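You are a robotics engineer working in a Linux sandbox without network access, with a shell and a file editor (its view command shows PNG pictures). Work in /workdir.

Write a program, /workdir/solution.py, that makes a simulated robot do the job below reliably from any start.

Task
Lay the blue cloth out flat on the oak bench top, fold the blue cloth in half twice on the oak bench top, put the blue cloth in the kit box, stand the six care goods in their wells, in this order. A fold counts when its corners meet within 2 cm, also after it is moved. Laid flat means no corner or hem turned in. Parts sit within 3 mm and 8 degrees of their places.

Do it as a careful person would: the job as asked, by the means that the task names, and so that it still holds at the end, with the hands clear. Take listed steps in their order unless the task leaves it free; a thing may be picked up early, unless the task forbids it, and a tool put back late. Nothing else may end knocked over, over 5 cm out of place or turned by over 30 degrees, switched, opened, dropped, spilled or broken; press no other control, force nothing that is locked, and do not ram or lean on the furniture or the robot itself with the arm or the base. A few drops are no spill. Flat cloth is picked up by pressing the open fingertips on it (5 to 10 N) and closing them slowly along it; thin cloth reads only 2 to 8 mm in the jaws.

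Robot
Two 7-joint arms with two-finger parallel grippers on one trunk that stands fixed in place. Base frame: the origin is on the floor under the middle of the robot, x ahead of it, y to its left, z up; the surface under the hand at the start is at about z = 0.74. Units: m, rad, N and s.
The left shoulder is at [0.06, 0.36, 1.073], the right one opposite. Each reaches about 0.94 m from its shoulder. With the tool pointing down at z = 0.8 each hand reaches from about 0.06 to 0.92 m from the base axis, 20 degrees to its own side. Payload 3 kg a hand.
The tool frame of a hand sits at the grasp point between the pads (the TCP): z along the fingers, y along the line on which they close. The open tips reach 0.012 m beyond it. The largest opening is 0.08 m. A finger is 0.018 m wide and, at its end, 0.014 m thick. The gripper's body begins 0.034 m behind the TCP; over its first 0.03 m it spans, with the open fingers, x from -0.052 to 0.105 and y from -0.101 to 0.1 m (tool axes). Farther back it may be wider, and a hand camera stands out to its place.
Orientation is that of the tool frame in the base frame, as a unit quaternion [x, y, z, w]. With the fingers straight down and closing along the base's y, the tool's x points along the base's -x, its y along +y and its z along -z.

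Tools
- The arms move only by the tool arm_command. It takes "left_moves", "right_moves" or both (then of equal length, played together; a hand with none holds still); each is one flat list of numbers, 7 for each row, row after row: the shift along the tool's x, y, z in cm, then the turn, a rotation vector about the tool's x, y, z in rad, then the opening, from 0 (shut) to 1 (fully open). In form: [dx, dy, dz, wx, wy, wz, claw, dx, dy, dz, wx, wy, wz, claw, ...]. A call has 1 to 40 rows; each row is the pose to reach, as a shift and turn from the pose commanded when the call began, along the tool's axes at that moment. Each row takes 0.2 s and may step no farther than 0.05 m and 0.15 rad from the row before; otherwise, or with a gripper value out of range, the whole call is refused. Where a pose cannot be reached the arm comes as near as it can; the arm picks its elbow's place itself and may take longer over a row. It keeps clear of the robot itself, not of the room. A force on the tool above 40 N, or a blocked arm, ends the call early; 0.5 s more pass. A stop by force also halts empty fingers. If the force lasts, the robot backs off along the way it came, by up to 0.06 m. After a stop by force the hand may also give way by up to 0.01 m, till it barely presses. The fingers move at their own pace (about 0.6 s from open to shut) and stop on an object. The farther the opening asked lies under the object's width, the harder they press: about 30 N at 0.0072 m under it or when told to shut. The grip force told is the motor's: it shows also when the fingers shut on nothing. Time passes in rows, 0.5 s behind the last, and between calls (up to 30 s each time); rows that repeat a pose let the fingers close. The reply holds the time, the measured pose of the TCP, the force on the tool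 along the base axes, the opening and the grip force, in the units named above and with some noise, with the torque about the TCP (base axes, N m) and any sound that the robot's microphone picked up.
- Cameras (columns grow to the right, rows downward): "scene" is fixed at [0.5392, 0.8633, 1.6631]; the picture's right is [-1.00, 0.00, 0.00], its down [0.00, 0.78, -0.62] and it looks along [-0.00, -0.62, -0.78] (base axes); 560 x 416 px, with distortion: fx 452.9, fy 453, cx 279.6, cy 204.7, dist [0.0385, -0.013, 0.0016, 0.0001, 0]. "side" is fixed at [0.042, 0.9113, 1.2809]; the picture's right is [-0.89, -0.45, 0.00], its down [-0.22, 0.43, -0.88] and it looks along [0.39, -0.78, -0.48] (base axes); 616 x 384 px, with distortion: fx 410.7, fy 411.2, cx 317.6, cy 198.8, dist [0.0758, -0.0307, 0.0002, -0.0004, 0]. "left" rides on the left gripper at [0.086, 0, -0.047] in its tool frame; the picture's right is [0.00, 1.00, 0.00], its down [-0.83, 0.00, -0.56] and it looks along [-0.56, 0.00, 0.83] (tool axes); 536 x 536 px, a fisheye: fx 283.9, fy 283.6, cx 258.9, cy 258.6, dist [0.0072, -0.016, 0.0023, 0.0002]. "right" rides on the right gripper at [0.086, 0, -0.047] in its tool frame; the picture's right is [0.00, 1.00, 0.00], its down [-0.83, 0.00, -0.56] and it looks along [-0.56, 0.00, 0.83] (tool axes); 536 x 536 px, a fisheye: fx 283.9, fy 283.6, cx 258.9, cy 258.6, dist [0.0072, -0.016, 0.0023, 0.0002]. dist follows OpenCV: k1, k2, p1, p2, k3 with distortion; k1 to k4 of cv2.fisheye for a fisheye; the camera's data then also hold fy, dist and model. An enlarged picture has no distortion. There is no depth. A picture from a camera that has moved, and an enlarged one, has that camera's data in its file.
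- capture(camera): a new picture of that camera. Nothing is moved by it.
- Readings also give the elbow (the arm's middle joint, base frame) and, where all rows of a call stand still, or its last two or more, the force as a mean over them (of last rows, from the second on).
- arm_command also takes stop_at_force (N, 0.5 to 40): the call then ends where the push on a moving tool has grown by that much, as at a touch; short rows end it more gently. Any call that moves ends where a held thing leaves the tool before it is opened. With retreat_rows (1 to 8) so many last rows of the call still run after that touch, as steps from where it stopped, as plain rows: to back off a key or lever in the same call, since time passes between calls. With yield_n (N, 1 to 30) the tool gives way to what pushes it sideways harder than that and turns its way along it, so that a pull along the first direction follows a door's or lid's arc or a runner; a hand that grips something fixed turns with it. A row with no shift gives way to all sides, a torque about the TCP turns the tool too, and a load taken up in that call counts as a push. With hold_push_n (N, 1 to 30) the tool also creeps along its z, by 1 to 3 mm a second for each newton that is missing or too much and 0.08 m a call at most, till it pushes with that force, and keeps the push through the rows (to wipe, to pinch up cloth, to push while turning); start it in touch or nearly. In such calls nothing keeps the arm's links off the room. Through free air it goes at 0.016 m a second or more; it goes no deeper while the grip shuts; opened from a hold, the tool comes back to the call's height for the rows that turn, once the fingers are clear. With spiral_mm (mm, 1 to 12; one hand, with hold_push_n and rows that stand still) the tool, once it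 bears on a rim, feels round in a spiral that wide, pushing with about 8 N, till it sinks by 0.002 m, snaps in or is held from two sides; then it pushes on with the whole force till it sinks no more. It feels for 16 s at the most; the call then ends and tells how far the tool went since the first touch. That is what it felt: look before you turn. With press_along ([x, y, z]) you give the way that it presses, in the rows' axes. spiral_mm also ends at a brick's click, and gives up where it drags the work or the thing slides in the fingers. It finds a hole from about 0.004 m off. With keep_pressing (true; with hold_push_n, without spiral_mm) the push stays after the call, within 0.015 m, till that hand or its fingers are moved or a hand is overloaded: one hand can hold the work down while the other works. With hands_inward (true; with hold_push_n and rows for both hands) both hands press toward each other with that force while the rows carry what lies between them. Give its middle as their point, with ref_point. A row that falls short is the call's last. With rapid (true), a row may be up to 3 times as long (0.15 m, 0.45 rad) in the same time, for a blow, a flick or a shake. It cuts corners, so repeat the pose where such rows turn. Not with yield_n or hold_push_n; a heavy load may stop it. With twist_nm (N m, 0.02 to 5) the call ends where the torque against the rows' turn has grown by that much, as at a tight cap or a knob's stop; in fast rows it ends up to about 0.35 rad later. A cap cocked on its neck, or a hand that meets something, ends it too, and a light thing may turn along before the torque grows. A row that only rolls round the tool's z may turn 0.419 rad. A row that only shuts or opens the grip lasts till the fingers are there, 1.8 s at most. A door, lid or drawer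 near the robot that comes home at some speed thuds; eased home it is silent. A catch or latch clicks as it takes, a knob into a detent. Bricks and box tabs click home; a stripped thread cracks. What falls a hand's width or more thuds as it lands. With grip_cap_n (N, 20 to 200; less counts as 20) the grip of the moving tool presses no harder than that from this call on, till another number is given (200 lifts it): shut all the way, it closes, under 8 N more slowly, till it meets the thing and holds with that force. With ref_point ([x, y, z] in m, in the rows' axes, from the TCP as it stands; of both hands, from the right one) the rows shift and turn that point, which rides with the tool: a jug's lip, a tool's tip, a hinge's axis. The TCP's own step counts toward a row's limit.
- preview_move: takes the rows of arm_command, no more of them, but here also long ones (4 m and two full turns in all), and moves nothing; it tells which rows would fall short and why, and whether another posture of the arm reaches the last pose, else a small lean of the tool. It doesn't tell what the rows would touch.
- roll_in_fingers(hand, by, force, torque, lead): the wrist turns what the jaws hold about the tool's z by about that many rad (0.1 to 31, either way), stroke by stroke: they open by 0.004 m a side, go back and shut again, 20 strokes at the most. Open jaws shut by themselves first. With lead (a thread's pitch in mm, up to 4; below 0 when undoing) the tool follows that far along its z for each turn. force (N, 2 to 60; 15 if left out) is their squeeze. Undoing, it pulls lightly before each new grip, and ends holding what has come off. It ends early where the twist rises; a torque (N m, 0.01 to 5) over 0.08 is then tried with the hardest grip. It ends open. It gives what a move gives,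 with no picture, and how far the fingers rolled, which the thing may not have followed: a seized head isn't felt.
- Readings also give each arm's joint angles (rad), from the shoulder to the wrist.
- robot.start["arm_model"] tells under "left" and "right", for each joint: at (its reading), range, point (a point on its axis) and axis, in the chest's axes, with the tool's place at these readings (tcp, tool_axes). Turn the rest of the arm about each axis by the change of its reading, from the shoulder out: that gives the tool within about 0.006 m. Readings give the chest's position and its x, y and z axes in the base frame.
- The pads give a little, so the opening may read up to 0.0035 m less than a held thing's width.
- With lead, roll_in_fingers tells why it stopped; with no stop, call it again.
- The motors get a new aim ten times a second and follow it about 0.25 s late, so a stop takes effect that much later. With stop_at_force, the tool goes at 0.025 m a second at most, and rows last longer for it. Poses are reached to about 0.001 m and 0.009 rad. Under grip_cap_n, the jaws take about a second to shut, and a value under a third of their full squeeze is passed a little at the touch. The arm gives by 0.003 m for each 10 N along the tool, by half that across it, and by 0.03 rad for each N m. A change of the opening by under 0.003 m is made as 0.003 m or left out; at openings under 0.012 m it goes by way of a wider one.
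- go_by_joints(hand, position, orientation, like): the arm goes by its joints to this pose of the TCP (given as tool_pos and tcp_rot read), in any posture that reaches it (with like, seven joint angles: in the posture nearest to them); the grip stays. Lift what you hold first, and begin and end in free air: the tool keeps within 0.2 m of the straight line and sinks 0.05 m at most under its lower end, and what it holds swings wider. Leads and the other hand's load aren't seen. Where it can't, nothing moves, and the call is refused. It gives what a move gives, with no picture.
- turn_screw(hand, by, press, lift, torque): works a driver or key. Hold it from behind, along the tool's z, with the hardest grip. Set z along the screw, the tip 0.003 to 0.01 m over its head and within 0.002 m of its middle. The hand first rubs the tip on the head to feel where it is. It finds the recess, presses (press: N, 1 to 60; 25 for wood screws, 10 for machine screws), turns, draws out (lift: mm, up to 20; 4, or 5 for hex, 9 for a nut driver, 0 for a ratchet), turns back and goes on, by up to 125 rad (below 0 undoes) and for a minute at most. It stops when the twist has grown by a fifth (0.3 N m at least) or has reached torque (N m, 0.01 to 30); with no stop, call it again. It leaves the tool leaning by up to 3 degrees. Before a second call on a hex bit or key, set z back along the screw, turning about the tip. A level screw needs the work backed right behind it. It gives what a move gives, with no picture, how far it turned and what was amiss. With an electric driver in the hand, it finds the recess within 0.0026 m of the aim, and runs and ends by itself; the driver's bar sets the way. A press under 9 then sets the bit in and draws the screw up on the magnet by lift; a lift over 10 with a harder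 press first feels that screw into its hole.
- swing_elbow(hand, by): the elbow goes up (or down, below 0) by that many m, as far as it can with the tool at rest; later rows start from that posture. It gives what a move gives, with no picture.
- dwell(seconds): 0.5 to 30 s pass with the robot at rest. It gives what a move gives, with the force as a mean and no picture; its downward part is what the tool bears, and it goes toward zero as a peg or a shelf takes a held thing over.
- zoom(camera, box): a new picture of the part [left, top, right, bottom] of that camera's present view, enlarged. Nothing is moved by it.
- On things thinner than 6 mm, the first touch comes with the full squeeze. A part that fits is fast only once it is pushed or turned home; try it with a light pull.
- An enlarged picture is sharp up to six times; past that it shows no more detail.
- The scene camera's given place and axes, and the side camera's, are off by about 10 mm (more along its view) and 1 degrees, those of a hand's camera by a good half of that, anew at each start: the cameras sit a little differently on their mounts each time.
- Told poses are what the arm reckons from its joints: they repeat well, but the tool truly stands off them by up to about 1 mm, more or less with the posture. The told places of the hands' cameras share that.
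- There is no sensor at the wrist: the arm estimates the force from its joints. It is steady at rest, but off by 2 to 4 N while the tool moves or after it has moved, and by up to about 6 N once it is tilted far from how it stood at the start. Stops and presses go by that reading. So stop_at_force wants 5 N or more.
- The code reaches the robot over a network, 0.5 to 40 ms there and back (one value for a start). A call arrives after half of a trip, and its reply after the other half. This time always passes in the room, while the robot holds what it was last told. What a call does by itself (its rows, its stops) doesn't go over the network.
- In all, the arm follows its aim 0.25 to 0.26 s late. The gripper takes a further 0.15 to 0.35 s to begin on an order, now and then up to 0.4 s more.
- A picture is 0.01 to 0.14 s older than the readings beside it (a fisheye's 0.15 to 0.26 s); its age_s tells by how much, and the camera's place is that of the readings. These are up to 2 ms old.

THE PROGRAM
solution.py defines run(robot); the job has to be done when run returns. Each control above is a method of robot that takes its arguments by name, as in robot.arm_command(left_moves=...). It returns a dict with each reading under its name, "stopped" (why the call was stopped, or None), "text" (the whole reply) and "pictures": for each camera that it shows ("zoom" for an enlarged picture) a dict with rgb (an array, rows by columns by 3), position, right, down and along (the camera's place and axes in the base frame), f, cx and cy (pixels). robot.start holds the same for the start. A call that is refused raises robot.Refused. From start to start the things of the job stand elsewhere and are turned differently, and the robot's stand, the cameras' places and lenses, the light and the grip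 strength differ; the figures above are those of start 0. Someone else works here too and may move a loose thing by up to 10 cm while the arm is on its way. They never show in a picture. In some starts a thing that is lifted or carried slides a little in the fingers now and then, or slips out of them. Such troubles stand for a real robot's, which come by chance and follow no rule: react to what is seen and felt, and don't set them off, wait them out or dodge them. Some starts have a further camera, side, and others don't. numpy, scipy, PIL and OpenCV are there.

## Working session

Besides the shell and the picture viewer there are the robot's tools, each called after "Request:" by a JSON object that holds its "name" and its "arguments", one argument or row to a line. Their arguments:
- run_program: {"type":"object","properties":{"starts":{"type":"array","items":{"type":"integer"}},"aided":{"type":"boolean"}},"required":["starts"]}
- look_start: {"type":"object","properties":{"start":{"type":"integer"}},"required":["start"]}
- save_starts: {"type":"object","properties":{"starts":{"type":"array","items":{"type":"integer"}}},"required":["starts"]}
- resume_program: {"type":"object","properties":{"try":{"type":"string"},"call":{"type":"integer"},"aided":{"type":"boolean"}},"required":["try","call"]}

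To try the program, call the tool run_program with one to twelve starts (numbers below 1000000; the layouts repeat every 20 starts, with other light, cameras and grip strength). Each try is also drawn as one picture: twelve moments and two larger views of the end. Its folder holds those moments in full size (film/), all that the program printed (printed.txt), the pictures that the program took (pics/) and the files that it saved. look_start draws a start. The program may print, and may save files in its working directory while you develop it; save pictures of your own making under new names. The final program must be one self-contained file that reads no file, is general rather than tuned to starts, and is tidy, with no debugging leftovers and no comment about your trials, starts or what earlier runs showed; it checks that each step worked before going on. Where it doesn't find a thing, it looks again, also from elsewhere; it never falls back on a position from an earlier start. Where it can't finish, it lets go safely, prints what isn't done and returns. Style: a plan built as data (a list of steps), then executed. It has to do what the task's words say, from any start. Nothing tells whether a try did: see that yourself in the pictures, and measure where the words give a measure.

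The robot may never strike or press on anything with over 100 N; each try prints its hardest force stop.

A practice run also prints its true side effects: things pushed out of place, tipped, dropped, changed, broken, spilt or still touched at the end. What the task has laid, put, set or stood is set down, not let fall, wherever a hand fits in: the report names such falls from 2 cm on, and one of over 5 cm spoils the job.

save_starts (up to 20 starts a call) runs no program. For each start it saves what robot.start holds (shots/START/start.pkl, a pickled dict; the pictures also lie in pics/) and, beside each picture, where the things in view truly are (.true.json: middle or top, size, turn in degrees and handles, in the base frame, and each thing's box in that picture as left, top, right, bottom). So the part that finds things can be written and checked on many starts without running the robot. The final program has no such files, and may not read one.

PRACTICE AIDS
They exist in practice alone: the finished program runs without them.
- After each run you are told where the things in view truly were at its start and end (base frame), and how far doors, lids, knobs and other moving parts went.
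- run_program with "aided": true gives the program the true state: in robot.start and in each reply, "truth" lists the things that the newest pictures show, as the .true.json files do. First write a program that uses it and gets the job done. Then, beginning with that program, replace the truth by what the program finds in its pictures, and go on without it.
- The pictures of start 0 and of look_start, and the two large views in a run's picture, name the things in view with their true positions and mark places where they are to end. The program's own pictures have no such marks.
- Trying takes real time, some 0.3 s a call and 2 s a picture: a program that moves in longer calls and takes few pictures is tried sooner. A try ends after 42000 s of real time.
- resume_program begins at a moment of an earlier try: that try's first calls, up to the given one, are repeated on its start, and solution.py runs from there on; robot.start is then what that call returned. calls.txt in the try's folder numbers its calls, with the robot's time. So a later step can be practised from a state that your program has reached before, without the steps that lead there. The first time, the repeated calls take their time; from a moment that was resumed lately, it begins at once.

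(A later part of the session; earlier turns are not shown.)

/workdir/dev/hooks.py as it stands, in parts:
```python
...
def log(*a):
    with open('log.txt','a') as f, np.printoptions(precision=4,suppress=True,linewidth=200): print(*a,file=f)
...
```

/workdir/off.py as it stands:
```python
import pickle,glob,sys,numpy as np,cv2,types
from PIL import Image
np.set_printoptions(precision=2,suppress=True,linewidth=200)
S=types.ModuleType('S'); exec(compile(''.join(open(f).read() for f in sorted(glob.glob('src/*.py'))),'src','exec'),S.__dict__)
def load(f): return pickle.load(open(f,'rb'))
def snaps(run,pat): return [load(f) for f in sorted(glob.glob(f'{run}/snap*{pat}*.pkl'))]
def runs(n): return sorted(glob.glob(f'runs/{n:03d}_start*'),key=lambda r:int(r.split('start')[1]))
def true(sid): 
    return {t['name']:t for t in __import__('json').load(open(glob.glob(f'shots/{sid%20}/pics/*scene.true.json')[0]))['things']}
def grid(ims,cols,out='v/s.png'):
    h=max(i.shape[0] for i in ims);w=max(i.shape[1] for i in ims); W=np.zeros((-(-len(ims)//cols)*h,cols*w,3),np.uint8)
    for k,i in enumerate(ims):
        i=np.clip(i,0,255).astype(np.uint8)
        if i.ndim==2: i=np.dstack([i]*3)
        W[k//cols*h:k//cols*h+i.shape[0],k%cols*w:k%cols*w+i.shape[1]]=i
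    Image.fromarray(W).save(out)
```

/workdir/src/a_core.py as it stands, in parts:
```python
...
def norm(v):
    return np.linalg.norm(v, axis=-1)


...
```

Request:
{"name": "run_program", "arguments": {
  "starts": [48,49,50,51,52,53,54,55,56,57,58,59],
  "aided": true
}}

```text
start 48: the program ran to its end; ended at 1396 s after 776 calls; force stops 0; side effects: none; picture: runs/039_start48/film.png
truly, at the start (base frame, m): blue cloth middle [0.451, 0.435, 0.758], its own corners [[0.351, 0.44, 0.751], [0.434, 0.422, 0.741], [0.473, 0.364, 0.755], [0.446, 0.542, 0.741]], 29% lying open; oak bench top top [0.54, 0.06, 0.74], turned -90.0 degrees; kit box top [0.45, -0.118, 0.744], turned -90.0 degrees; teal wash bottle middle [0.269, 0.069, 0.775], turned 47.0 degrees; yellow wax stick middle [0.306, -0.005, 0.768], turned -146.0 degrees; pink polish jar middle [0.29, -0.191, 0.761], turned 88.0 degrees; red dusting brush middle [0.396, -0.369, 0.768], turned 3.0 degrees; green silk reel middle [0.315, -0.313, 0.763], turned 177.0 degrees; purple pearl vial middle [0.255, -0.276, 0.765], turned 146.0 degrees; navy kit box middle [0.45, -0.17, 0.753], turned -90.0 degrees; purple seed bead jar middle [0.825, 0.38, 0.782], turned -81.0 degrees
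truly, at the end (base frame, m): blue cloth middle [0.542, 0.101, 0.743], its own corners [[0.684, -0.023, 0.749], [0.676, 0.234, 0.748], [0.408, 0.234, 0.745], [0.438, -0.009, 0.741]], 81% lying open; oak bench top top [0.54, 0.06, 0.74], turned -90.0 degrees; kit box top [0.462, -0.121, 0.744], turned -94.0 degrees; teal wash bottle middle [0.517, -0.246, 0.779], turned 66.0 degrees; yellow wax stick middle [0.493, 0.113, 0.769], turned 26.0 degrees; pink polish jar middle [0.396, -0.237, 0.765], turned 37.0 degrees; red dusting brush middle [0.513, -0.297, 0.772], turned 10.0 degrees; green silk reel middle [0.456, -0.293, 0.767], turned -153.0 degrees; purple pearl vial middle [0.391, -0.288, 0.769], turned 154.0 degrees; navy kit box middle [0.458, -0.172, 0.753], turned -94.0 degrees; purple seed bead jar middle [0.833, 0.386, 0.782], turned -80.0 degrees; green seed bead jar middle [0.835, 0.47, 0.782], turned -90.0 degrees; orange seed bead jar middle [0.82, 0.56, 0.782], turned -99.0 degrees
ts well: not every good stands in its well
could not stand the yellow wax stick in its well: the yellow wax stick is not to be seen
could not stand the yellow wax stick in its well: stopped on the way: stopped in row 7 (right hand): the arm was blocked (forearm on something outside); the commanded pose is now the measured one
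could not stand the yellow wax stick in its well: stopped on the way: stopped in row 7 (right hand): the arm was blocked (forearm on something outside); the commanded pose is now the measured one
could not stand the yellow wax stick in its well: stopped on the way: stopped in row 7 (right hand): the arm was blocked (forearm on something outside); the commanded pose is now the measured one
could not stand the yellow wax stick in its well: stopped on the way: stopped in row 7 (right hand): the arm was blocked (forearm on something outside); the commanded pose is now the measured one
could not stand the yellow wax stick in its well: stopped on the way: stopped in row 7 (right hand): the arm was blocked; the commanded pose is now the measured one
could not have every good in its well: not every good stands in its well
could not stand the yellow wax stick in its well: the yellow wax stick is not to be seen
could not stand the yellow wax stick in its well: stopped on the way: stopped in row 7 (right hand): the arm was blocked (forearm on something outside); the commanded pose is now the measured one
could not stand the yellow wax stick in its well: stopped on the way: stopped in row 7 (right hand): the arm was blocked (forearm on something outside); the commanded pose is now the measured one
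could not stand the yellow wax stick in its well: stopped on the way: stopped in row 7 (right hand): the arm was blocked (forearm on something outside); the commanded pose is now the measured one
could not stand the yellow wax stick in its well: stopped on the way: stopped in row 7 (right hand): the arm was blocked; the commanded pose is now the measured one
could not stand the yellow wax stick in its well: stopped on the way: stopped in row 6 (right hand): the arm was blocked (forearm on something outside); the commanded pose is now the measured one
could not have every good in its well: not every good stands in its well
not done: get the yellow wax stick out of the cloth's way; lay the cloth out flat; fold the cloth in half; fold the cloth in half again; put the cloth in the kit box; stand the yellow wax stick in its well; have every good in its well

start 49: the program ran to its end; ended at 509 s after 291 calls; force stops 0; side effects: none; picture: runs/039_start49/film.png
truly, at the start (base frame, m): blue cloth middle [0.584, 0.232, 0.756], its own corners [[0.508, 0.314, 0.753], [0.561, 0.233, 0.741], [0.592, 0.089, 0.741], [0.651, 0.296, 0.741]], 31% lying open; oak bench top top [0.64, -0.09, 0.74], turned -90.0 degrees; kit box top [0.55, -0.268, 0.744], turned -90.0 degrees; teal wash bottle middle [0.352, -0.225, 0.775], turned 7.0 degrees; yellow wax stick middle [0.411, -0.225, 0.768], turned 156.0 degrees; pink polish jar middle [0.434, -0.123, 0.761], turned 100.0 degrees; red dusting brush middle [0.387, -0.48, 0.768], turned -18.0 degrees; green silk reel middle [0.317, -0.292, 0.763], turned 80.0 degrees; purple pearl vial middle [0.385, -0.341, 0.765], turned 173.0 degrees; navy kit box middle [0.55, -0.32, 0.753], turned -90.0 degrees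; purple seed bead jar middle [0.925, 0.23, 0.782], turned -81.0 degrees; green seed bead jar middle [0.935, 0.32, 0.782], turned -90.0 degrees; orange seed bead jar middle [0.92, 0.41, 0.782], turned -99.0 degrees
truly, at the end (base frame, m): blue cloth middle [0.571, -0.267, 0.747], its own corners [[0.508, -0.194, 0.749], [0.51, -0.195, 0.761], [0.508, -0.194, 0.745], [0.519, -0.193, 0.745]], 26% lying open; oak bench top top [0.64, -0.09, 0.74], turned -90.0 degrees; kit box top [0.555, -0.263, 0.744], turned -92.0 degrees; teal wash bottle middle [0.615, -0.385, 0.779], turned 0.0 degrees; yellow wax stick middle [0.556, -0.384, 0.772], turned 140.0 degrees; pink polish jar middle [0.491, -0.381, 0.765], turned 63.0 degrees; red dusting brush middle [0.613, -0.438, 0.772], turned -9.0 degrees; green silk reel middle [0.554, -0.435, 0.767], turned 76.0 degrees; purple pearl vial middle [0.49, -0.432, 0.769], turned -169.0 degrees; navy kit box middle [0.553, -0.315, 0.753], turned -92.0 degrees; orange seed bead jar middle [0.92, 0.41, 0.782], turned -99.0 degrees; green seed bead jar middle [0.935, 0.32, 0.782], turned -90.0 degrees
could not have every good in its well: not every good stands in its well
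the job is done

start 50: the program ran to its end; ended at 1392 s after 871 calls; force stops 1, the hardest at 48 N; side effects: none; picture: runs/039_start50/film.png
truly, at the start (base frame, m): blue cloth middle [0.641, 0.133, 0.757], its own corners [[0.541, 0.146, 0.747], [0.625, 0.119, 0.741], [0.672, 0.08, 0.757], [0.672, 0.227, 0.741]], 29% lying open; oak bench top top [0.74, -0.14, 0.74], turned -90.0 degrees; kit box top [0.65, -0.318, 0.744], turned -90.0 degrees; teal wash bottle middle [0.438, -0.357, 0.775], turned -147.0 degrees; yellow wax stick middle [0.558, -0.622, 0.768], turned -147.0 degrees; pink polish jar middle [0.459, -0.272, 0.761], turned 156.0 degrees; red dusting brush middle [0.603, -0.543, 0.768], turned -23.0 degrees; green silk reel middle [0.499, -0.128, 0.763], turned 114.0 degrees; purple pearl vial middle [0.517, -0.513, 0.765], turned -130.0 degrees; navy kit box middle [0.65, -0.37, 0.753], turned -90.0 degrees; purple seed bead jar middle [1.025, 0.18, 0.782], turned -81.0 degrees
truly, at the end (base frame, m): blue cloth middle [0.521, 0.109, 0.747], its own corners [[0.43, -0.045, 0.752], [0.647, 0.063, 0.755], [0.599, 0.117, 0.741], [0.431, 0.218, 0.741]], 58% lying open; oak bench top top [0.74, -0.14, 0.74], turned -90.0 degrees; kit box top [0.64, -0.311, 0.744], turned -90.0 degrees; teal wash bottle middle [0.705, -0.43, 0.779], turned -165.0 degrees; yellow wax stick middle [0.646, -0.43, 0.772], turned -125.0 degrees; pink polish jar middle [0.54, -0.61, 0.761], turned 113.0 degrees; red dusting brush middle [0.583, -0.482, 0.772], turned -67.0 degrees; green silk reel middle [0.634, -0.379, 0.767], turned -75.0 degrees; purple pearl vial middle [0.694, -0.362, 0.769], turned -101.0 degrees; navy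 kit box middle [0.64, -0.363, 0.753], turned -90.0 degrees
could not fold the cloth in half again: the quarters do not lie on each other
while spreading the cloth: the cloth is not in the fingers
could not lay the cloth out flat: out of time
could not fold the cloth in half: skipped
could not fold the cloth in half again: skipped
could not put the cloth in the kit box: skipped
could not have every good in its well: not every good stands in its well
could not stand the yellow wax stick in its well: there is no room round the well of the yellow wax stick
could not stand the yellow wax stick in its well: there is no room round the well of the yellow wax stick
could not stand the yellow wax stick in its well: there is no room round the well of the yellow wax stick
could not stand the yellow wax stick in its well: there is no room round the well of the yellow wax stick
could not stand the yellow wax stick in its well: there is no room round the well of the yellow wax stick
could not stand the yellow wax stick in its well: there is no room round the well of the yellow wax stick
could not have every good in its well: not every good stands in its well
could not stand the pink polish jar in its well: the well of the pink polish jar is not to be seen
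could not stand the pink polish jar in its well: the well of the pink polish jar is not to be seen
could not stand the pink polish jar in its well: the well of the pink polish jar is not to be seen
could not stand the pink polish jar in its well: the well of the pink polish jar is not to be seen
could not stand the pink polish jar in its well: the well of the pink polish jar is not to be seen
could not stand the pink polish jar in its well: the well of the pink polish jar is not to be seen
could not stand the teal wash bottle in its well: the teal wash bottle was not where it had been seen
could not have every good in its well: not every good stands in its well
not done: lay the cloth out flat; fold the cloth in half; fold the cloth in half again; put the cloth in the kit box; stand the pink polish jar in its well; have every good in its well

start 51: the program ran to its end; ended at 133 s after 85 calls; force stops 0; side effects: none; picture: runs/039_start51/film.png
truly, at the start (base frame, m): blue cloth middle [0.533, 0.17, 0.757], its own corners [[0.439, 0.212, 0.746], [0.51, 0.169, 0.742], [0.549, 0.03, 0.742], [0.609, 0.223, 0.741]], 31% lying open; oak bench top top [0.64, -0.14, 0.74], turned -90.0 degrees; kit box top [0.55, -0.318, 0.744], turned -90.0 degrees; teal wash bottle middle [0.34, -0.265, 0.775], turned -128.0 degrees; yellow wax stick middle [0.327, -0.552, 0.768], turned -123.0 degrees; pink polish jar middle [0.409, -0.449, 0.761], turned 142.0 degrees; red dusting brush middle [0.374, -0.387, 0.768], turned -31.0 degrees; green silk reel middle [0.375, -0.648, 0.763], turned -165.0 degrees; purple pearl vial middle [0.455, -0.073, 0.765], turned -166.0 degrees; navy kit box middle [0.55, -0.37, 0.753], turned -90.0 degrees;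 purple seed bead jar middle [0.925, 0.18, 0.782], turned -81.0 degrees
truly, at the end (base frame, m): blue cloth middle [0.533, 0.17, 0.757], its own corners [[0.439, 0.212, 0.746], [0.51, 0.169, 0.742], [0.549, 0.03, 0.742], [0.609, 0.223, 0.741]], 31% lying open; oak bench top top [0.64, -0.14, 0.74], turned -90.0 degrees; kit box top [0.55, -0.318, 0.744], turned -90.0 degrees; teal wash bottle middle [0.34, -0.265, 0.775], turned -128.0 degrees; yellow wax stick middle [0.327, -0.552, 0.768], turned -123.0 degrees; pink polish jar middle [0.409, -0.449, 0.761], turned 142.0 degrees; red dusting brush middle [0.374, -0.387, 0.768], turned -31.0 degrees; green silk reel middle [0.375, -0.648, 0.763], turned -165.0 degrees; purple pearl vial middle [0.455, -0.073, 0.765], turned -166.0 degrees; navy kit box middle [0.55, -0.37, 0.753], turned -90.0 degrees; orange seed bead jar middle [0.92, 0.36, 0.782], turned -99.0 degrees
could not look over the bench: the six wells were not seen from several sides
could not look over the bench: the six wells were not seen from several sides
could not look over the bench: the six wells were not seen from several sides
not done: look over the bench; get the pink polish jar out of the cloth's way; get the green silk reel out of the cloth's way; get the purple pearl vial out of the cloth's way; get the yellow wax stick out of the cloth's way; get the red dusting brush out of the cloth's way; get the teal wash bottle out of the cloth's way; lay the cloth out flat; fold the cloth in half; fold the cloth in half again; put the cloth in the kit box; stand the pink polish jar in its well; stand the green silk reel in its well; stand the purple pearl vial in its well; stand the yellow wax stick in its well; stand the red dusting brush in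 its well; stand the teal wash bottle in its well; have every good in its well

start 52: the program ran to its end; ended at 110 s after 73 calls; force stops 0; side effects: none; picture: runs/039_start52/film.png
truly, at the start (base frame, m): blue cloth middle [0.696, 0.382, 0.759], its own corners [[0.611, 0.443, 0.751], [0.672, 0.391, 0.741], [0.667, 0.324, 0.753], [0.773, 0.479, 0.741]], 32% lying open; oak bench top top [0.79, 0.01, 0.74], turned -90.0 degrees; kit box top [0.7, -0.168, 0.744], turned -90.0 degrees; teal wash bottle middle [0.643, 0.089, 0.775], turned 47.0 degrees; yellow wax stick middle [0.518, -0.219, 0.768], turned 27.0 degrees; pink polish jar middle [0.568, -0.428, 0.761], turned 144.0 degrees; red dusting brush middle [0.514, -0.387, 0.768], turned 4.0 degrees; green silk reel middle [0.552, -0.097, 0.763], turned 155.0 degrees; purple pearl vial middle [0.482, -0.304, 0.765], turned -70.0 degrees; navy kit box middle [0.7, -0.22, 0.753], turned -90.0 degrees
truly, at the end (base frame, m): blue cloth middle [0.696, 0.382, 0.759], its own corners [[0.611, 0.443, 0.751], [0.672, 0.391, 0.741], [0.667, 0.324, 0.753], [0.773, 0.479, 0.741]], 32% lying open; oak bench top top [0.79, 0.01, 0.74], turned -90.0 degrees; kit box top [0.7, -0.168, 0.744], turned -90.0 degrees; teal wash bottle middle [0.791, -0.458, 0.775], turned 2.0 degrees; yellow wax stick middle [0.518, -0.219, 0.768], turned 27.0 degrees; pink polish jar middle [0.568, -0.428, 0.761], turned 144.0 degrees; red dusting brush middle [0.514, -0.387, 0.768], turned 4.0 degrees; green silk reel middle [0.709, -0.438, 0.763], turned 119.0 degrees; purple pearl vial middle [0.482, -0.304, 0.765], turned -70.0 degrees; navy kit box middle [0.7, -0.22, 0.753], turned -90.0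 degrees
could not lay the cloth out flat: the left hand fell short
could not lay the cloth out flat: the left hand fell short
not done: lay the cloth out flat; fold the cloth in half; fold the cloth in half again; put the cloth in the kit box; stand the pink polish jar in its well; stand the green silk reel in its well; stand the purple pearl vial in its well; stand the yellow wax stick in its well; stand the red dusting brush in its well; stand the teal wash bottle in its well; have every good in its well

start 53: the program ran to its end; ended at 1179 s after 650 calls; force stops 0; side effects: none; picture: runs/039_start53/film.png
truly, at the start (base frame, m): blue cloth middle [0.685, 0.319, 0.758], its own corners [[0.607, 0.379, 0.76], [0.66, 0.32, 0.741], [0.645, 0.234, 0.742], [0.757, 0.397, 0.742]], 29% lying open; oak bench top top [0.79, -0.04, 0.74], turned -90.0 degrees; kit box top [0.7, -0.218, 0.744], turned -90.0 degrees; teal wash bottle middle [0.535, -0.465, 0.775], turned 65.0 degrees; yellow wax stick middle [0.46, -0.355, 0.768], turned 57.0 degrees; pink polish jar middle [0.53, -0.217, 0.761], turned 150.0 degrees; red dusting brush middle [0.492, -0.404, 0.768], turned -17.0 degrees; green silk reel middle [0.546, -0.378, 0.763], turned -158.0 degrees; purple pearl vial middle [0.55, -0.116, 0.765], turned -31.0 degrees; navy kit box middle [0.7, -0.27, 0.753], turned -90.0 degrees
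truly, at the end (base frame, m): blue cloth middle [0.59, 0.048, 0.744], its own corners [[0.468, 0.182, 0.746], [0.519, -0.052, 0.741], [0.738, -0.061, 0.744], [0.666, 0.153, 0.741]], 72% lying open; oak bench top top [0.79, -0.04, 0.74], turned -90.0 degrees; kit box top [0.703, -0.219, 0.744], turned -91.0 degrees; teal wash bottle middle [0.766, -0.34, 0.779], turned 102.0 degrees; yellow wax stick middle [0.708, -0.339, 0.772], turned 58.0 degrees; pink polish jar middle [0.643, -0.338, 0.765], turned 135.0 degrees; red dusting brush middle [0.765, -0.392, 0.772], turned 55.0 degrees; green silk reel middle [0.706, -0.391, 0.767], turned 14.0 degrees; purple pearl vial middle [0.656, 0.024, 0.766], turned -107.0 degrees; navy kit box middle [0.702, -0.271, 0.753], turned -91.0 degrees
ay: stopped on the way: stopped in row 5 (right hand): the held thing left the tool; the commanded pose is now the measured one
could not put the cloth in the kit box: the cloth has not stayed folded
could not put the cloth in the kit box: the cloth is not in the fingers
could not lay the cloth out flat: out of time
could not fold the cloth in half: skipped
could not fold the cloth in half again: skipped
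could not put the cloth in the kit box: skipped
could not stand the purple pearl vial in its well: the purple pearl vial is not to be seen
could not stand the purple pearl vial in its well: the purple pearl vial is not to be seen
could not stand the purple pearl vial in its well: the purple pearl vial is not to be seen
could not stand the purple pearl vial in its well: the purple pearl vial is not to be seen
could not stand the purple pearl vial in its well: the purple pearl vial is not to be seen
could not stand the purple pearl vial in its well: the purple pearl vial is not to be seen
could not have every good in its well: not every good stands in its well
could not stand the purple pearl vial in its well: the purple pearl vial is not to be seen
could not stand the purple pearl vial in its well: the purple pearl vial is not to be seen
could not stand the purple pearl vial in its well: the purple pearl vial is not to be seen
could not stand the purple pearl vial in its well: the purple pearl vial is not to be seen
could not stand the purple pearl vial in its well: the purple pearl vial is not to be seen
could not stand the purple pearl vial in its well: the purple pearl vial is not to be seen
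could not have every good in its well: not every good stands in its well
could not stand the purple pearl vial in its well: the purple pearl vial is not to be seen
could not stand the purple pearl vial in its well: the purple pearl vial is not to be seen
could not stand the purple pearl vial in its well: the purple pearl vial is not to be seen
could not stand the purple pearl vial in its well: the purple pearl vial is not to be seen
could not stand the purple pearl vial in its well: the purple pearl vial is not to be seen
could not stand the purple pearl vial in its well: the purple pearl vial is not to be seen
could not have every good in its well: not every good stands in its well
not done: lay the cloth out flat; fold the cloth in half; fold the cloth in half again; put the cloth in the kit box; stand the purple pearl vial in its well; have every good in its well

start 54: the program ran to its end; ended at 662 s after 350 calls; force stops 0; side effects: none; picture: runs/039_start54/film.png
truly, at the start (base frame, m): blue cloth middle [0.588, 0.299, 0.759], its own corners [[0.49, 0.338, 0.746], [0.573, 0.29, 0.741], [0.641, 0.175, 0.773], [0.635, 0.4, 0.741]], 31% lying open; oak bench top top [0.69, -0.09, 0.74], turned -90.0 degrees; kit box top [0.6, -0.268, 0.744], turned -90.0 degrees; teal wash bottle middle [0.427, -0.377, 0.775], turned -166.0 degrees; yellow wax stick middle [0.442, -0.305, 0.768], turned 26.0 degrees; pink polish jar middle [0.447, -0.185, 0.761], turned -3.0 degrees; red dusting brush middle [0.449, -0.51, 0.768], turned 3.0 degrees; green silk reel middle [0.375, -0.416, 0.763], turned 30.0 degrees; purple pearl vial middle [0.505, -0.043, 0.765], turned 12.0 degrees; navy kit box middle [0.6, -0.32, 0.753], turned -90.0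 degrees
truly, at the end (base frame, m): blue cloth middle [0.605, -0.276, 0.747], its own corners [[0.675, -0.21, 0.747], [0.675, -0.211, 0.746], [0.681, -0.216, 0.746], [0.671, -0.207, 0.752]], 26% lying open; oak bench top top [0.69, -0.09, 0.74], turned -90.0 degrees; kit box top [0.602, -0.274, 0.744], turned -94.0 degrees; teal wash bottle middle [0.658, -0.399, 0.779], turned -144.0 degrees; yellow wax stick middle [0.599, -0.394, 0.772], turned -8.0 degrees; pink polish jar middle [0.536, -0.39, 0.765], turned -11.0 degrees; red dusting brush middle [0.654, -0.45, 0.772], turned 15.0 degrees; green silk reel middle [0.596, -0.446, 0.767], turned -169.0 degrees; purple pearl vial middle [0.532, -0.442, 0.769], turned -32.0 degrees; navy kit box middle [0.598, -0.326, 0.753], turned -94.0 degrees
could not have every good in its well: not every good stands in its well
the job is done

start 55: the program ran to its end; ended at 1713 s after 1112 calls; force stops 0; side effects: kit brush on the floor; picture: runs/039_start55/film.png
truly, at the start (base frame, m): blue cloth middle [0.677, 0.316, 0.76], its own corners [[0.601, 0.383, 0.754], [0.661, 0.314, 0.742], [0.638, 0.249, 0.754], [0.753, 0.364, 0.741]], 25% lying open; oak bench top top [0.79, -0.04, 0.74], turned -90.0 degrees; kit box top [0.7, -0.218, 0.744], turned -90.0 degrees; teal wash bottle middle [0.629, -0.538, 0.775], turned 134.0 degrees; yellow wax stick middle [0.567, -0.274, 0.768], turned 174.0 degrees; pink polish jar middle [0.503, -0.189, 0.761], turned -16.0 degrees; red dusting brush middle [0.473, -0.366, 0.768], turned 14.0 degrees; green silk reel middle [0.614, -0.08, 0.763], turned 30.0 degrees; purple pearl vial middle [0.569, -0.451, 0.765], turned 172.0 degrees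; navy kit box middle [0.7, -0.27, 0.753], turned -90.0 degrees
truly, at the end (base frame, m): blue cloth middle [0.61, 0.454, 0.759], its own corners [[0.632, 0.446, 0.741], [0.632, 0.367, 0.743], [0.644, 0.374, 0.741], [0.712, 0.496, 0.744]], 25% lying open; oak bench top top [0.79, -0.04, 0.74], turned -90.0 degrees; kit box top [0.701, -0.218, 0.744], turned -90.0 degrees; teal wash bottle middle [0.765, -0.337, 0.779], turned -134.0 degrees; yellow wax stick middle [0.711, -0.489, 0.768], turned -87.0 degrees; pink polish jar middle [0.642, -0.337, 0.765], turned 176.0 degrees; red dusting brush middle [-0.039, -0.412, 0.007], turned 96.0 degrees; green silk reel middle [0.708, -0.36, 0.776], turned 2.0 degrees; purple pearl vial middle [0.568, -0.44, 0.748], turned -93.0 degrees; navy kit box middle [0.701, -0.27, 0.753], turned -90.0 degrees
ng brush in its well: the red dusting brush is not to be seen
could not stand the red dusting brush in its well: the red dusting brush is not to be seen
could not have every good in its well: not every good stands in its well
could not stand the green silk reel in its well: the fingers do not fit round the green silk reel
could not stand the green silk reel in its well: the fingers do not fit round the green silk reel
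could not stand the green silk reel in its well: the fingers do not fit round the green silk reel
could not stand the green silk reel in its well: the fingers do not fit round the green silk reel
could not stand the green silk reel in its well: the fingers do not fit round the green silk reel
could not stand the green silk reel in its well: the fingers do not fit round the green silk reel
could not stand the purple pearl vial in its well: the right hand fell short
could not stand the purple pearl vial in its well: the right hand fell short
could not stand the purple pearl vial in its well: the right hand fell short
could not stand the purple pearl vial in its well: the right hand fell short
could not stand the purple pearl vial in its well: the right hand fell short
could not stand the purple pearl vial in its well: the right hand fell short
could not stand the yellow wax stick in its well: the fingers do not fit round the yellow wax stick
could not stand the yellow wax stick in its well: the fingers do not fit round the yellow wax stick
could not stand the yellow wax stick in its well: no pose reaches the yellow wax stick
could not stand the yellow wax stick in its well: there is no room round the well of the yellow wax stick
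could not stand the yellow wax stick in its well: there is no room round the well of the yellow wax stick
could not stand the yellow wax stick in its well: there is no room round the well of the yellow wax stick
could not stand the red dusting brush in its well: the red dusting brush is not to be seen
could not stand the red dusting brush in its well: the red dusting brush is not to be seen
could not stand the red dusting brush in its well: the red dusting brush is not to be seen
could not stand the red dusting brush in its well: the red dusting brush is not to be seen
could not stand the red dusting brush in its well: the red dusting brush is not to be seen
could not stand the red dusting brush in its well: the red dusting brush is not to be seen
could not have every good in its well: not every good stands in its well

start 56: the program ran to its end; ended at 1145 s after 639 calls; force stops 1, the hardest at 40 N; side effects: none; picture: runs/039_start56/film.png
truly, at the start (base frame, m): blue cloth middle [0.58, 0.122, 0.759], its own corners [[0.49, 0.161, 0.746], [0.555, 0.113, 0.741], [0.558, 0.06, 0.741], [0.643, 0.226, 0.742]], 28% lying open; oak bench top top [0.64, -0.19, 0.74], turned -90.0 degrees; kit box top [0.55, -0.368, 0.744], turned -90.0 degrees; teal wash bottle middle [0.397, -0.269, 0.775], turned -92.0 degrees; yellow wax stick middle [0.33, -0.369, 0.768], turned 71.0 degrees; pink polish jar middle [0.39, -0.493, 0.761], turned 126.0 degrees; red dusting brush middle [0.488, -0.602, 0.768], turned -29.0 degrees; green silk reel middle [0.382, -0.63, 0.763], turned -2.0 degrees; purple pearl vial middle [0.423, -0.76, 0.765], turned -21.0 degrees; navy kit box middle [0.55, -0.42, 0.753], turned -90.0 degrees
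truly, at the end (base frame, m): blue cloth middle [0.564, -0.368, 0.749], its own corners [[0.509, -0.302, 0.745], [0.497, -0.312, 0.748], [0.498, -0.282, 0.745], [0.499, -0.3, 0.75]], 27% lying open; oak bench top top [0.64, -0.19, 0.74], turned -90.0 degrees; kit box top [0.548, -0.367, 0.744], turned -91.0 degrees; teal wash bottle middle [0.611, -0.488, 0.779], turned -159.0 degrees; yellow wax stick middle [0.552, -0.488, 0.772], turned 57.0 degrees; pink polish jar middle [0.488, -0.487, 0.765], turned 133.0 degrees; red dusting brush middle [0.61, -0.541, 0.772], turned 38.0 degrees; green silk reel middle [0.552, -0.54, 0.767], turned -112.0 degrees; purple pearl vial middle [0.488, -0.538, 0.769], turned 60.0 degrees; navy kit box middle [0.547, -0.419, 0.753], turned -91.0 degrees; orange seed bead jar middle [0.92, 0.31, 0.782], turned -99.0 degrees
could not fold the cloth in half again: the quarters do not lie on each other
while spreading the cloth: the cloth is not in the fingers
could not fold the cloth in half: the halves do not lie on each other
could not fold the cloth in half again: the quarters do not lie on each other
could not put the cloth in the kit box: the cloth has not stayed folded
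could not have every good in its well: not every good stands in its well
could not have every good in its well: not every good stands in its well
could not stand the green silk reel in its well: stopped on the way: stopped in row 5 (right hand): the force on the tool passed its limit at 40 N (the readings are from after the stop); the commanded pose is now the measured one
could not stand the red dusting brush in its well: the red dusting brush is not to be seen
could not stand the red dusting brush in its well: the red dusting brush is not to be seen
could not stand the red dusting brush in its well: the red dusting brush is not to be seen
could not stand the red dusting brush in its well: the red dusting brush is not to be seen
could not stand the red dusting brush in its well: the red dusting brush is not to be seen
could not stand the red dusting brush in its well: the red dusting brush is not to be seen
could not have every good in its well: not every good stands in its well
not done: lay the cloth out flat; fold the cloth in half; fold the cloth in half again; put the cloth in the kit box; stand the red dusting brush in its well; have every good in its well

start 57: the program ran to its end; ended at 1149 s after 705 calls; force stops 2, the hardest at 56 N; side effects: none; picture: runs/039_start57/film.png
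truly, at the start (base frame, m): blue cloth middle [0.541, 0.432, 0.757], its own corners [[0.441, 0.451, 0.766], [0.514, 0.42, 0.742], [0.547, 0.33, 0.755], [0.595, 0.526, 0.741]], 27% lying open; oak bench top top [0.64, 0.06, 0.74], turned -90.0 degrees; kit box top [0.55, -0.118, 0.744], turned -90.0 degrees; teal wash bottle middle [0.382, -0.184, 0.775], turned -36.0 degrees; yellow wax stick middle [0.518, -0.381, 0.768], turned 64.0 degrees; pink polish jar middle [0.429, 0.099, 0.761], turned 82.0 degrees; red dusting brush middle [0.475, -0.379, 0.768], turned -8.0 degrees; green silk reel middle [0.386, -0.44, 0.763], turned -28.0 degrees; purple pearl vial middle [0.439, -0.375, 0.765], turned 109.0 degrees; navy kit box middle [0.55, -0.17, 0.753], turned -90.0 degrees
truly, at the end (base frame, m): blue cloth middle [0.45, 0.162, 0.744], its own corners [[0.58, 0.269, 0.753], [0.406, 0.32, 0.751], [0.467, 0.093, 0.741], [0.486, 0.06, 0.749]], 60% lying open; oak bench top top [0.64, 0.06, 0.74], turned -90.0 degrees; kit box top [0.55, -0.117, 0.744], turned -92.0 degrees; teal wash bottle middle [0.609, -0.239, 0.779], turned -42.0 degrees; yellow wax stick middle [0.551, -0.237, 0.772], turned 82.0 degrees; pink polish jar middle [0.486, -0.234, 0.765], turned 70.0 degrees; red dusting brush middle [0.607, -0.291, 0.772], turned 1.0 degrees; green silk reel middle [0.548, -0.289, 0.767], turned 73.0 degrees; purple pearl vial middle [0.485, -0.286, 0.769], turned 106.0 degrees; navy kit box middle [0.548, -0.169, 0.753], turned -92.0 degrees; purple seed bead jar middle [0.925, 0.38, 0.782], turned -81.0 degrees
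while spreading the cloth: the cloth is not in the fingers
could not lay the cloth out flat: out of time
could not fold the cloth in half: skipped
could not fold the cloth in half again: skipped
could not put the cloth in the kit box: skipped
could not have every good in its well: not every good stands in its well
could not stand the pink polish jar in its well: the pink polish jar was not where it had been seen
could not stand the pink polish jar in its well: the pink polish jar was not where it had been seen
could not stand the pink polish jar in its well: the pink polish jar was not where it had been seen
could not stand the pink polish jar in its well: the pink polish jar was not where it had been seen
could not stand the pink polish jar in its well: the pink polish jar was not where it had been seen
could not stand the pink polish jar in its well: the pink polish jar was not where it had been seen
could not stand the yellow wax stick in its well: stopped on the way: stopped in row 5 (right hand): the force on the tool passed its limit at 43 N (the readings are from after the stop); the commanded pose is now the measured one
could not stand the yellow wax stick in its well: there is no room round the well of the yellow wax stick
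could not stand the yellow wax stick in its well: there is no room round the well of the yellow wax stick
could not stand the yellow wax stick in its well: there is no room round the well of the yellow wax stick
could not stand the yellow wax stick in its well: there is no room round the well of the yellow wax stick
could not stand the yellow wax stick in its well: there is no room round the well of the yellow wax stick
could not have every good in its well: not every good stands in its well
could not have every good in its well: not every good stands in its well
not done: lay the cloth out flat; fold the cloth in half; fold the cloth in half again; put the cloth in the kit box; have every good in its well

start 58: the program ran to its end; ended at 768 s after 417 calls; force stops 0; side effects: none; picture: runs/039_start58/film.png
truly, at the start (base frame, m): blue cloth middle [0.644, 0.336, 0.758], its own corners [[0.549, 0.361, 0.762], [0.623, 0.332, 0.741], [0.617, 0.275, 0.755], [0.681, 0.449, 0.741]], 29% lying open; oak bench top top [0.69, 0.01, 0.74], turned -90.0 degrees; kit box top [0.6, -0.168, 0.744], turned -90.0 degrees; teal wash bottle middle [0.533, -0.497, 0.775], turned 136.0 degrees; yellow wax stick middle [0.396, -0.26, 0.768], turned -74.0 degrees; pink polish jar middle [0.565, -0.009, 0.761], turned -105.0 degrees; red dusting brush middle [0.408, -0.408, 0.768], turned -8.0 degrees; green silk reel middle [0.446, -0.416, 0.763], turned 88.0 degrees; purple pearl vial middle [0.474, -0.211, 0.765], turned 117.0 degrees; navy kit box middle [0.6, -0.22, 0.753], turned -90.0 degrees
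truly, at the end (base frame, m): blue cloth middle [0.608, -0.172, 0.748], its own corners [[0.528, -0.123, 0.745], [0.529, -0.124, 0.75], [0.55, -0.088, 0.746], [0.548, -0.1, 0.754]], 28% lying open; oak bench top top [0.69, 0.01, 0.74], turned -90.0 degrees; kit box top [0.604, -0.182, 0.744], turned -92.0 degrees; teal wash bottle middle [0.663, -0.305, 0.779], turned -143.0 degrees; yellow wax stick middle [0.605, -0.303, 0.772], turned -84.0 degrees; pink polish jar middle [0.542, -0.301, 0.765], turned -116.0 degrees; red dusting brush middle [0.662, -0.357, 0.772], turned 3.0 degrees; green silk reel middle [0.603, -0.354, 0.767], turned 169.0 degrees; purple pearl vial middle [0.54, -0.352, 0.769], turned 101.0 degrees; navy kit box middle [0.602, -0.234, 0.753], turned -92.0 degrees
could not get the pink polish jar out of the cloth's way: the pink polish jar was not where it had been seen
could not fold the cloth in half again: the quarters do not lie on each other
could not fold the cloth in half again: the quarters do not lie on each other
could not put the cloth in the kit box: the cloth has not stayed folded
could not have every good in its well: not every good stands in its well
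not done: lay the cloth out flat; fold the cloth in half; fold the cloth in half again; put the cloth in the kit box

start 59: the program ran to its end; ended at 928 s after 644 calls; force stops 0; side effects: none; picture: runs/039_start59/film.png
truly, at the start (base frame, m): blue cloth middle [0.611, 0.202, 0.758], its own corners [[0.538, 0.257, 0.745], [0.604, 0.197, 0.741], [0.569, 0.162, 0.75], [0.68, 0.276, 0.741]], 25% lying open; oak bench top top [0.64, -0.09, 0.74], turned -90.0 degrees; kit box top [0.55, -0.268, 0.744], turned -90.0 degrees; teal wash bottle middle [0.343, -0.332, 0.775], turned 171.0 degrees; yellow wax stick middle [0.415, -0.397, 0.768], turned -124.0 degrees; pink polish jar middle [0.356, -0.255, 0.761], turned 15.0 degrees; red dusting brush middle [0.393, -0.468, 0.768], turned 23.0 degrees; green silk reel middle [0.34, -0.553, 0.763], turned 96.0 degrees; purple pearl vial middle [0.439, -0.517, 0.765], turned -50.0 degrees; navy kit box middle [0.55, -0.32, 0.753], turned -90.0 degrees
truly, at the end (base frame, m): blue cloth middle [0.544, 0.448, 0.761], its own corners [[0.509, 0.471, 0.741], [0.481, 0.34, 0.747], [0.545, 0.389, 0.742], [0.592, 0.495, 0.745]], 23% lying open; oak bench top top [0.64, -0.09, 0.74], turned -90.0 degrees; kit box top [0.549, -0.268, 0.744], turned -90.0 degrees; teal wash bottle middle [0.611, -0.388, 0.779], turned 121.0 degrees; yellow wax stick middle [0.554, -0.387, 0.772], turned 104.0 degrees; pink polish jar middle [0.489, -0.386, 0.765], turned -5.0 degrees; red dusting brush middle [0.611, -0.44, 0.772], turned -145.0 degrees; green silk reel middle [0.547, 0.019, 0.752], turned 111.0 degrees; purple pearl vial middle [0.489, -0.439, 0.769], turned -164.0 degrees; navy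 kit box middle [0.548, -0.32, 0.753], turned -90.0 degrees; orange seed bead jar middle [0.92, 0.41, 0.782], turned -99.0 degrees; green seed bead jar middle [0.935, 0.32, 0.782], turned -90.0 degrees
could not stand the green silk reel in its well: the green silk reel was not where it had been seen
could not stand the green silk reel in its well: the green silk reel was not where it had been seen
could not stand the green silk reel in its well: the green silk reel was not where it had been seen
could not stand the green silk reel in its well: the green silk reel was not where it had been seen
could not stand the green silk reel in its well: the green silk reel was not where it had been seen
could not stand the green silk reel in its well: the green silk reel was not where it had been seen
could not stand the purple pearl vial in its well: the purple pearl vial did not go into its well
could not have every good in its well: not every good stands in its well
could not stand the green silk reel in its well: the green silk reel was not where it had been seen
could not stand the green silk reel in its well: the green silk reel was not where it had been seen
could not stand the green silk reel in its well: the green silk reel was not where it had been seen
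could not stand the green silk reel in its well: the green silk reel was not where it had been seen
could not stand the green silk reel in its well: the green silk reel was not where it had been seen
could not stand the green silk reel in its well: the green silk reel was not where it had been seen
could not have every good in its well: not every good stands in its well
could not stand the green silk reel in its well: the green silk reel was not where it had been seen
could not stand the green silk reel in its well: the green silk reel was not where it had been seen
could not stand the green silk reel in its well: the green silk reel was not where it had been seen
could not stand the green silk reel in its well: the green silk reel was not where it had been seen
could not stand the green silk reel in its well: the green silk reel was not where it had been seen
could not stand the green silk reel in its well: the green silk reel was not where it had been seen
could not have every good in its well: not every good stands in its well
```

```bash
cd /workdir; cat > sumrun.sh <<'EOF'
#!/bin/bash
# sumrun.sh RUN : cloth history per start
for d in runs/$1_start*; do f=$d/log.txt; echo "== ${d#*start} $(grep -h VARIANT $f | cut -c9-) real=$(grep -o 'real=[0-9]*' $f | tail -1 | cut -c6-)"; python3 - $f <<'PY'
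import sys,re,numpy as np
o=[]
for l in open(sys.argv[1]):
    w=l.split()
    if l.startswith('SHAPE'):
        if w[1].isdigit(): o.append(w[3][1:4])
        else:
            c=np.array(eval(l[l.index('[['):])); D=np.linalg.norm(c[:,None]-c,axis=2)
            m=D.max() if w[1]!='f1' else np.sort(D,axis=1)[:,1].max()
            o.append(f"\n   {w[1]} {l[l.index('frame')+6:l.index('|')].strip()} GAP={m:.0f}")
    elif l.startswith(('SMOOTH','LAY ','TOW','TROUBLE')): o.append({'SM':'s','LA':'L','TO':'T','TR':'!'}[l[:2]]+('o' if w[1]=='True' else ''))
print('  ',' '.join(o))
PY
done
EOF
chmod +x sumrun.sh; ./sumrun.sh 039
```

```text
== 48 pair=1,force=20 real=5288
   .29 T .24 L .36 L .67 L .80 s .87 s .96 s .86 L .95 L .95 L .95 s .87 s .95 s .89 Lo .78 L .94 s .86 s .93 s .90 s .87 L .96 s .84 s .91 s .95 s .96 Lo .89 s
== 49 pair=1,force=9 real=2316
   .30 L .36 L .85 s .81 s .96 
   f1 [146 289] miss 5 GAP=6 
   f2 [144 146] miss 5 GAP=13 
   box [149 150] miss 7 GAP=11
== 50 pair=1,force=9 real=5554
   .28 L .40 L .80 L .77 L .97 s .97 s .98 
   f1 [144 291] miss 7 GAP=8 
   f2 [145 158] miss 13 GAP=33 .26 L ! .25 T .27 L .23 L .24 L .39 L .41 L
== 51 pair=1,force=20 real=393
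   
== 52 pair=1,force=20 real=356
   
== 53 pair=0,force=20 real=4584
   .28 T .23 L .79 L .82 s .98 s .99 
   f1 [147 290] miss 6 GAP=6 
   f2 [150 151] miss 10 GAP=18 
   box [153 161] miss 16 GAP=23 .28 T .37 L .83 L .92 s .96 s .98 
   f1 [145 290] miss 3 GAP=5 
   f2 [150 151] miss 7 GAP=23 .26 L .41 L .59 L .87 s .82 s .94 s
== 54 pair=0,force=20 real=3148
   .3 L .65 L .62 L .78 L .83 L .84 s .81 s .88 L .88 s .94 s .97 
   f1 [145 291] miss 5 GAP=5 
   f2 [147 150] miss 9 GAP=18 
   box [150 150] miss 6 GAP=13
== 55 topple=1 real=4395
   
== 56 pair=1,force=9 real=4889
   .28 L .67 L .91 s .96 s .98 
   f1 [146 291] miss 5 GAP=8 
   f2 [155 158] miss 14 GAP=26 .27 L .24 T .26 L .31 L .49 L .87 s .86 s .93 s .96 s .94 L ! .89 s .93 s .96 
   f1 [145 302] miss 22 GAP=30 
   f2 [144 159] miss 14 GAP=29 
   box [145 163] miss 12 GAP=29
== 57 pair=0,force=20 real=5042
   .26 T .29 L .43 L ! .45 L .62 L .77 L .68 L .78 L .78 L .77 L .78 L .81 s .59 T .46 T .40 L .51 L .59 L .58 L
== 58 pair=1,force=20 real=3986
   .28 T .26 L .61 L .68 L .88 s .91 s .98 
   f1 [144 290] miss 5 GAP=12 
   f2 [149 165] miss 12 GAP=31 .27 L .33 L .61 L .91 s .96 s .95 
   f1 [144 290] miss 8 GAP=7 
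   f2 [149 164] miss 23 GAP=61 
   box [161 162] miss 24 GAP=46
== 59 topple=2 real=2649
   
```

```bash
cd /workdir; for s in 49 50 53 54 56 58; do echo "== $s"; grep -A400 'STEP fold the cloth in half again' runs/039_start$s/log.txt | grep -E '^(FOLD2|hold|hang|SHAPE f2)' | grep -A4 FOLD2 | sed 's/np.float64//g; s/array//g; s/  */ /g' | cut -c1-190; done | grep -v '^--'; for s in 49 50 53 54 56 58; do echo $s $(grep -B1 -E '^(SHAPE f2|hang)' runs/039_start$s/log.txt | grep -o 'snap[0-9]*' | tr -d 'snap'); done
```

```text
== 49
FOLD2 {'pair': 1, 'force': 9} [([ 0.6555, 0.1372, 0.758 , -2.5323, -0.246 , -0.1717, 0.08 ]), ([0.5686, 0.0766, 0.758 , 0.6093, 0.246 , 0.1717, 0.08 ])]
hold {'left': 0.003, 'right': 0.003}
hold {'left': 0.003, 'right': 0.003}
hang [[4, -71, -129], [-33, -78, -122], [24, -78, -131], [15, -69, -133]]
SHAPE f2 area 0.253 frame [144 146] miss 5 | open 0.26 top 0.758 [12 17 12 11 5 19] [[-2, -3], [-1, -1], [-4, -3], [6, 6]]
== 50
FOLD2 {'pair': 1, 'force': 9} [([ 0.6577, 0.1378, 0.758 , -2.5581, -0.2504, -0.1653, 0.08 ]), ([0.5693, 0.0794, 0.758 , 0.5835, 0.2504, 0.1653, 0.08 ])]
hold {'left': 0.0024, 'right': 0.0031}
hold {'left': 0.0024, 'right': 0.0031}
hang [[-13, -58, -135], [17, -65, -130], [0, -78, -139], [-1, -52, -141]]
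SHAPE f2 area 0.262 frame [145 158] miss 13 | open 0.26 top 0.769 [31 32 17 7 18 30] [[-2, 8], [16, -15], [-14, -2], [-1, 10]]
== 53
FOLD2 {'pair': 0, 'force': 20} [([ 0.5927, 0.0807, 0.758 , -0.0056, 0. , -0. , 0.08 ])]
hold {'left': 0.0018}
hold {'left': 0.0018}
hang [[-5, 69, -147], [13, 63, -153], [17, 63, -156], [29, 65, -141]]
SHAPE f2 area 0.265 frame [150 151] miss 10 | open 0.26 top 0.764 [ 9 3 17 14 11 18] [[6, 2], [-2, 6], [-5, 4], [2, -12]]
FOLD2 {'pair': 0, 'force': 20} [([0.5935, 0.0782, 0.758 , 0.0097, 0. , 0. , 0.08 ])]
hold {'left': 0.0028}
hold {'left': 0.0028}
hang [[-5, 61, -128], [13, 62, -121], [-23, 79, -118], [-9, 67, -128]]
SHAPE f2 area 0.261 frame [150 151] miss 7 | open 0.26 top 0.767 [13 24 6 11 15 21] [[-5, -1], [-2, -14], [3, 8], [2, 7]]
== 54
FOLD2 {'pair': 0, 'force': 20} [([0.5203, 0.0807, 0.758 , 0.0069, 0. , 0. , 0.08 ])]
hold {'left': 0.0031}
hold {'left': 0.0031}
hang [[-5, 69, -133], [-2, 70, -133], [15, 78, -126], [-28, 62, -131]]
SHAPE f2 area 0.26 frame [147 150] miss 9 | open 0.26 top 0.757 [ 1 15 19 6 15 7] [[-2, 2], [-2, 2], [9, -9], [-4, 4]]
== 56
FOLD2 {'pair': 1, 'force': 9} [([ 0.6545, 0.1374, 0.758 , -2.5296, -0.2455, -0.1724, 0.08 ]), ([0.5677, 0.0765, 0.758 , 0.612 , 0.2455, 0.1724, 0.08 ])]
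hold {'left': 0.0027, 'right': 0.0027}
hold {'left': 0.0025, 'right': 0.0025}
hang [[-17, -67, -134], [22, -53, -131], [0, -40, -143], [1, -43, -149]]
SHAPE f2 area 0.274 frame [155 158] miss 14 | open 0.28 top 0.761 [17 15 9 26 24 22] [[-11, -11], [6, -9], [7, 6], [0, 13]]
FOLD2 {'pair': 1, 'force': 9} [([ 0.6648, 0.1415, 0.758 , -2.5053, -0.2413, -0.1783, 0.08 ]), ([0.5796, 0.0785, 0.758 , 0.6363, 0.2413, 0.1783, 0.08 ])]
hold {'left': 0.0022, 'right': 0.0028}
hold {'left': 0.0022, 'right': 0.0028}
hang [[15, -60, -134], [-11, -71, -120], [-13, -74, -154], [-16, -71, -130]]
SHAPE f2 area 0.268 frame [144 159] miss 14 | open 0.27 top 0.775 [15 29 20 16 29 9] [[13, 0], [3, -11], [-13, 13], [-2, -3]]
== 58
FOLD2 {'pair': 1, 'force': 20} [([ 0.6532, 0.1787, 0.758 , -2.5311, -0.2458, -0.172 , 0.08 ]), ([0.5663, 0.1179, 0.758 , 0.6105, 0.2458, 0.172 , 0.08 ])]
hold {'left': 0.0026, 'right': 0.0035}
hold {'left': 0.0026, 'right': 0.0034}
hang [[13, -74, -120], [-4, -60, -131], [-2, -44, -126], [-9, -51, -127]]
SHAPE f2 area 0.276 frame [149 165] miss 12 | open 0.28 top 0.761 [20 16 6 28 31 11] [[-9, -17], [-6, 3], [10, 7], [4, 7]]
FOLD2 {'pair': 1, 'force': 20} [([ 0.6567, 0.1795, 0.758 , -2.5025, -0.2408, -0.1789, 0.08 ]), ([0.5716, 0.1162, 0.758 , 0.6391, 0.2408, 0.1789, 0.08 ])]
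hold {'left': 0.0027, 'right': 0.003}
hold {'left': 0.0027, 'right': 0.0029}
hang [[14, -75, -111], [-18, -72, -114], [-9, -54, -138], [-25, -61, -125]]
SHAPE f2 area 0.266 frame [149 164] miss 23 | open 0.27 top 0.783 [ 8 54 5 56 61 49] [[3, -31], [4, -24], [-3, 30], [-3, 25]]
49 23 25 26
50 31 33
53 28 30 31 42 44 45
54 28 30
56 18 20 21 35 37
58 29 31 32 39 41
```

```bash
cd /workdir; python3 t14.py 6 260 039/49:23,25 039/50:31,33 039/56:18,20,35,37 039/58:29,31,39,41 039/53:28,30,42,44 039/54:28,30
```

```text
(no output)
```

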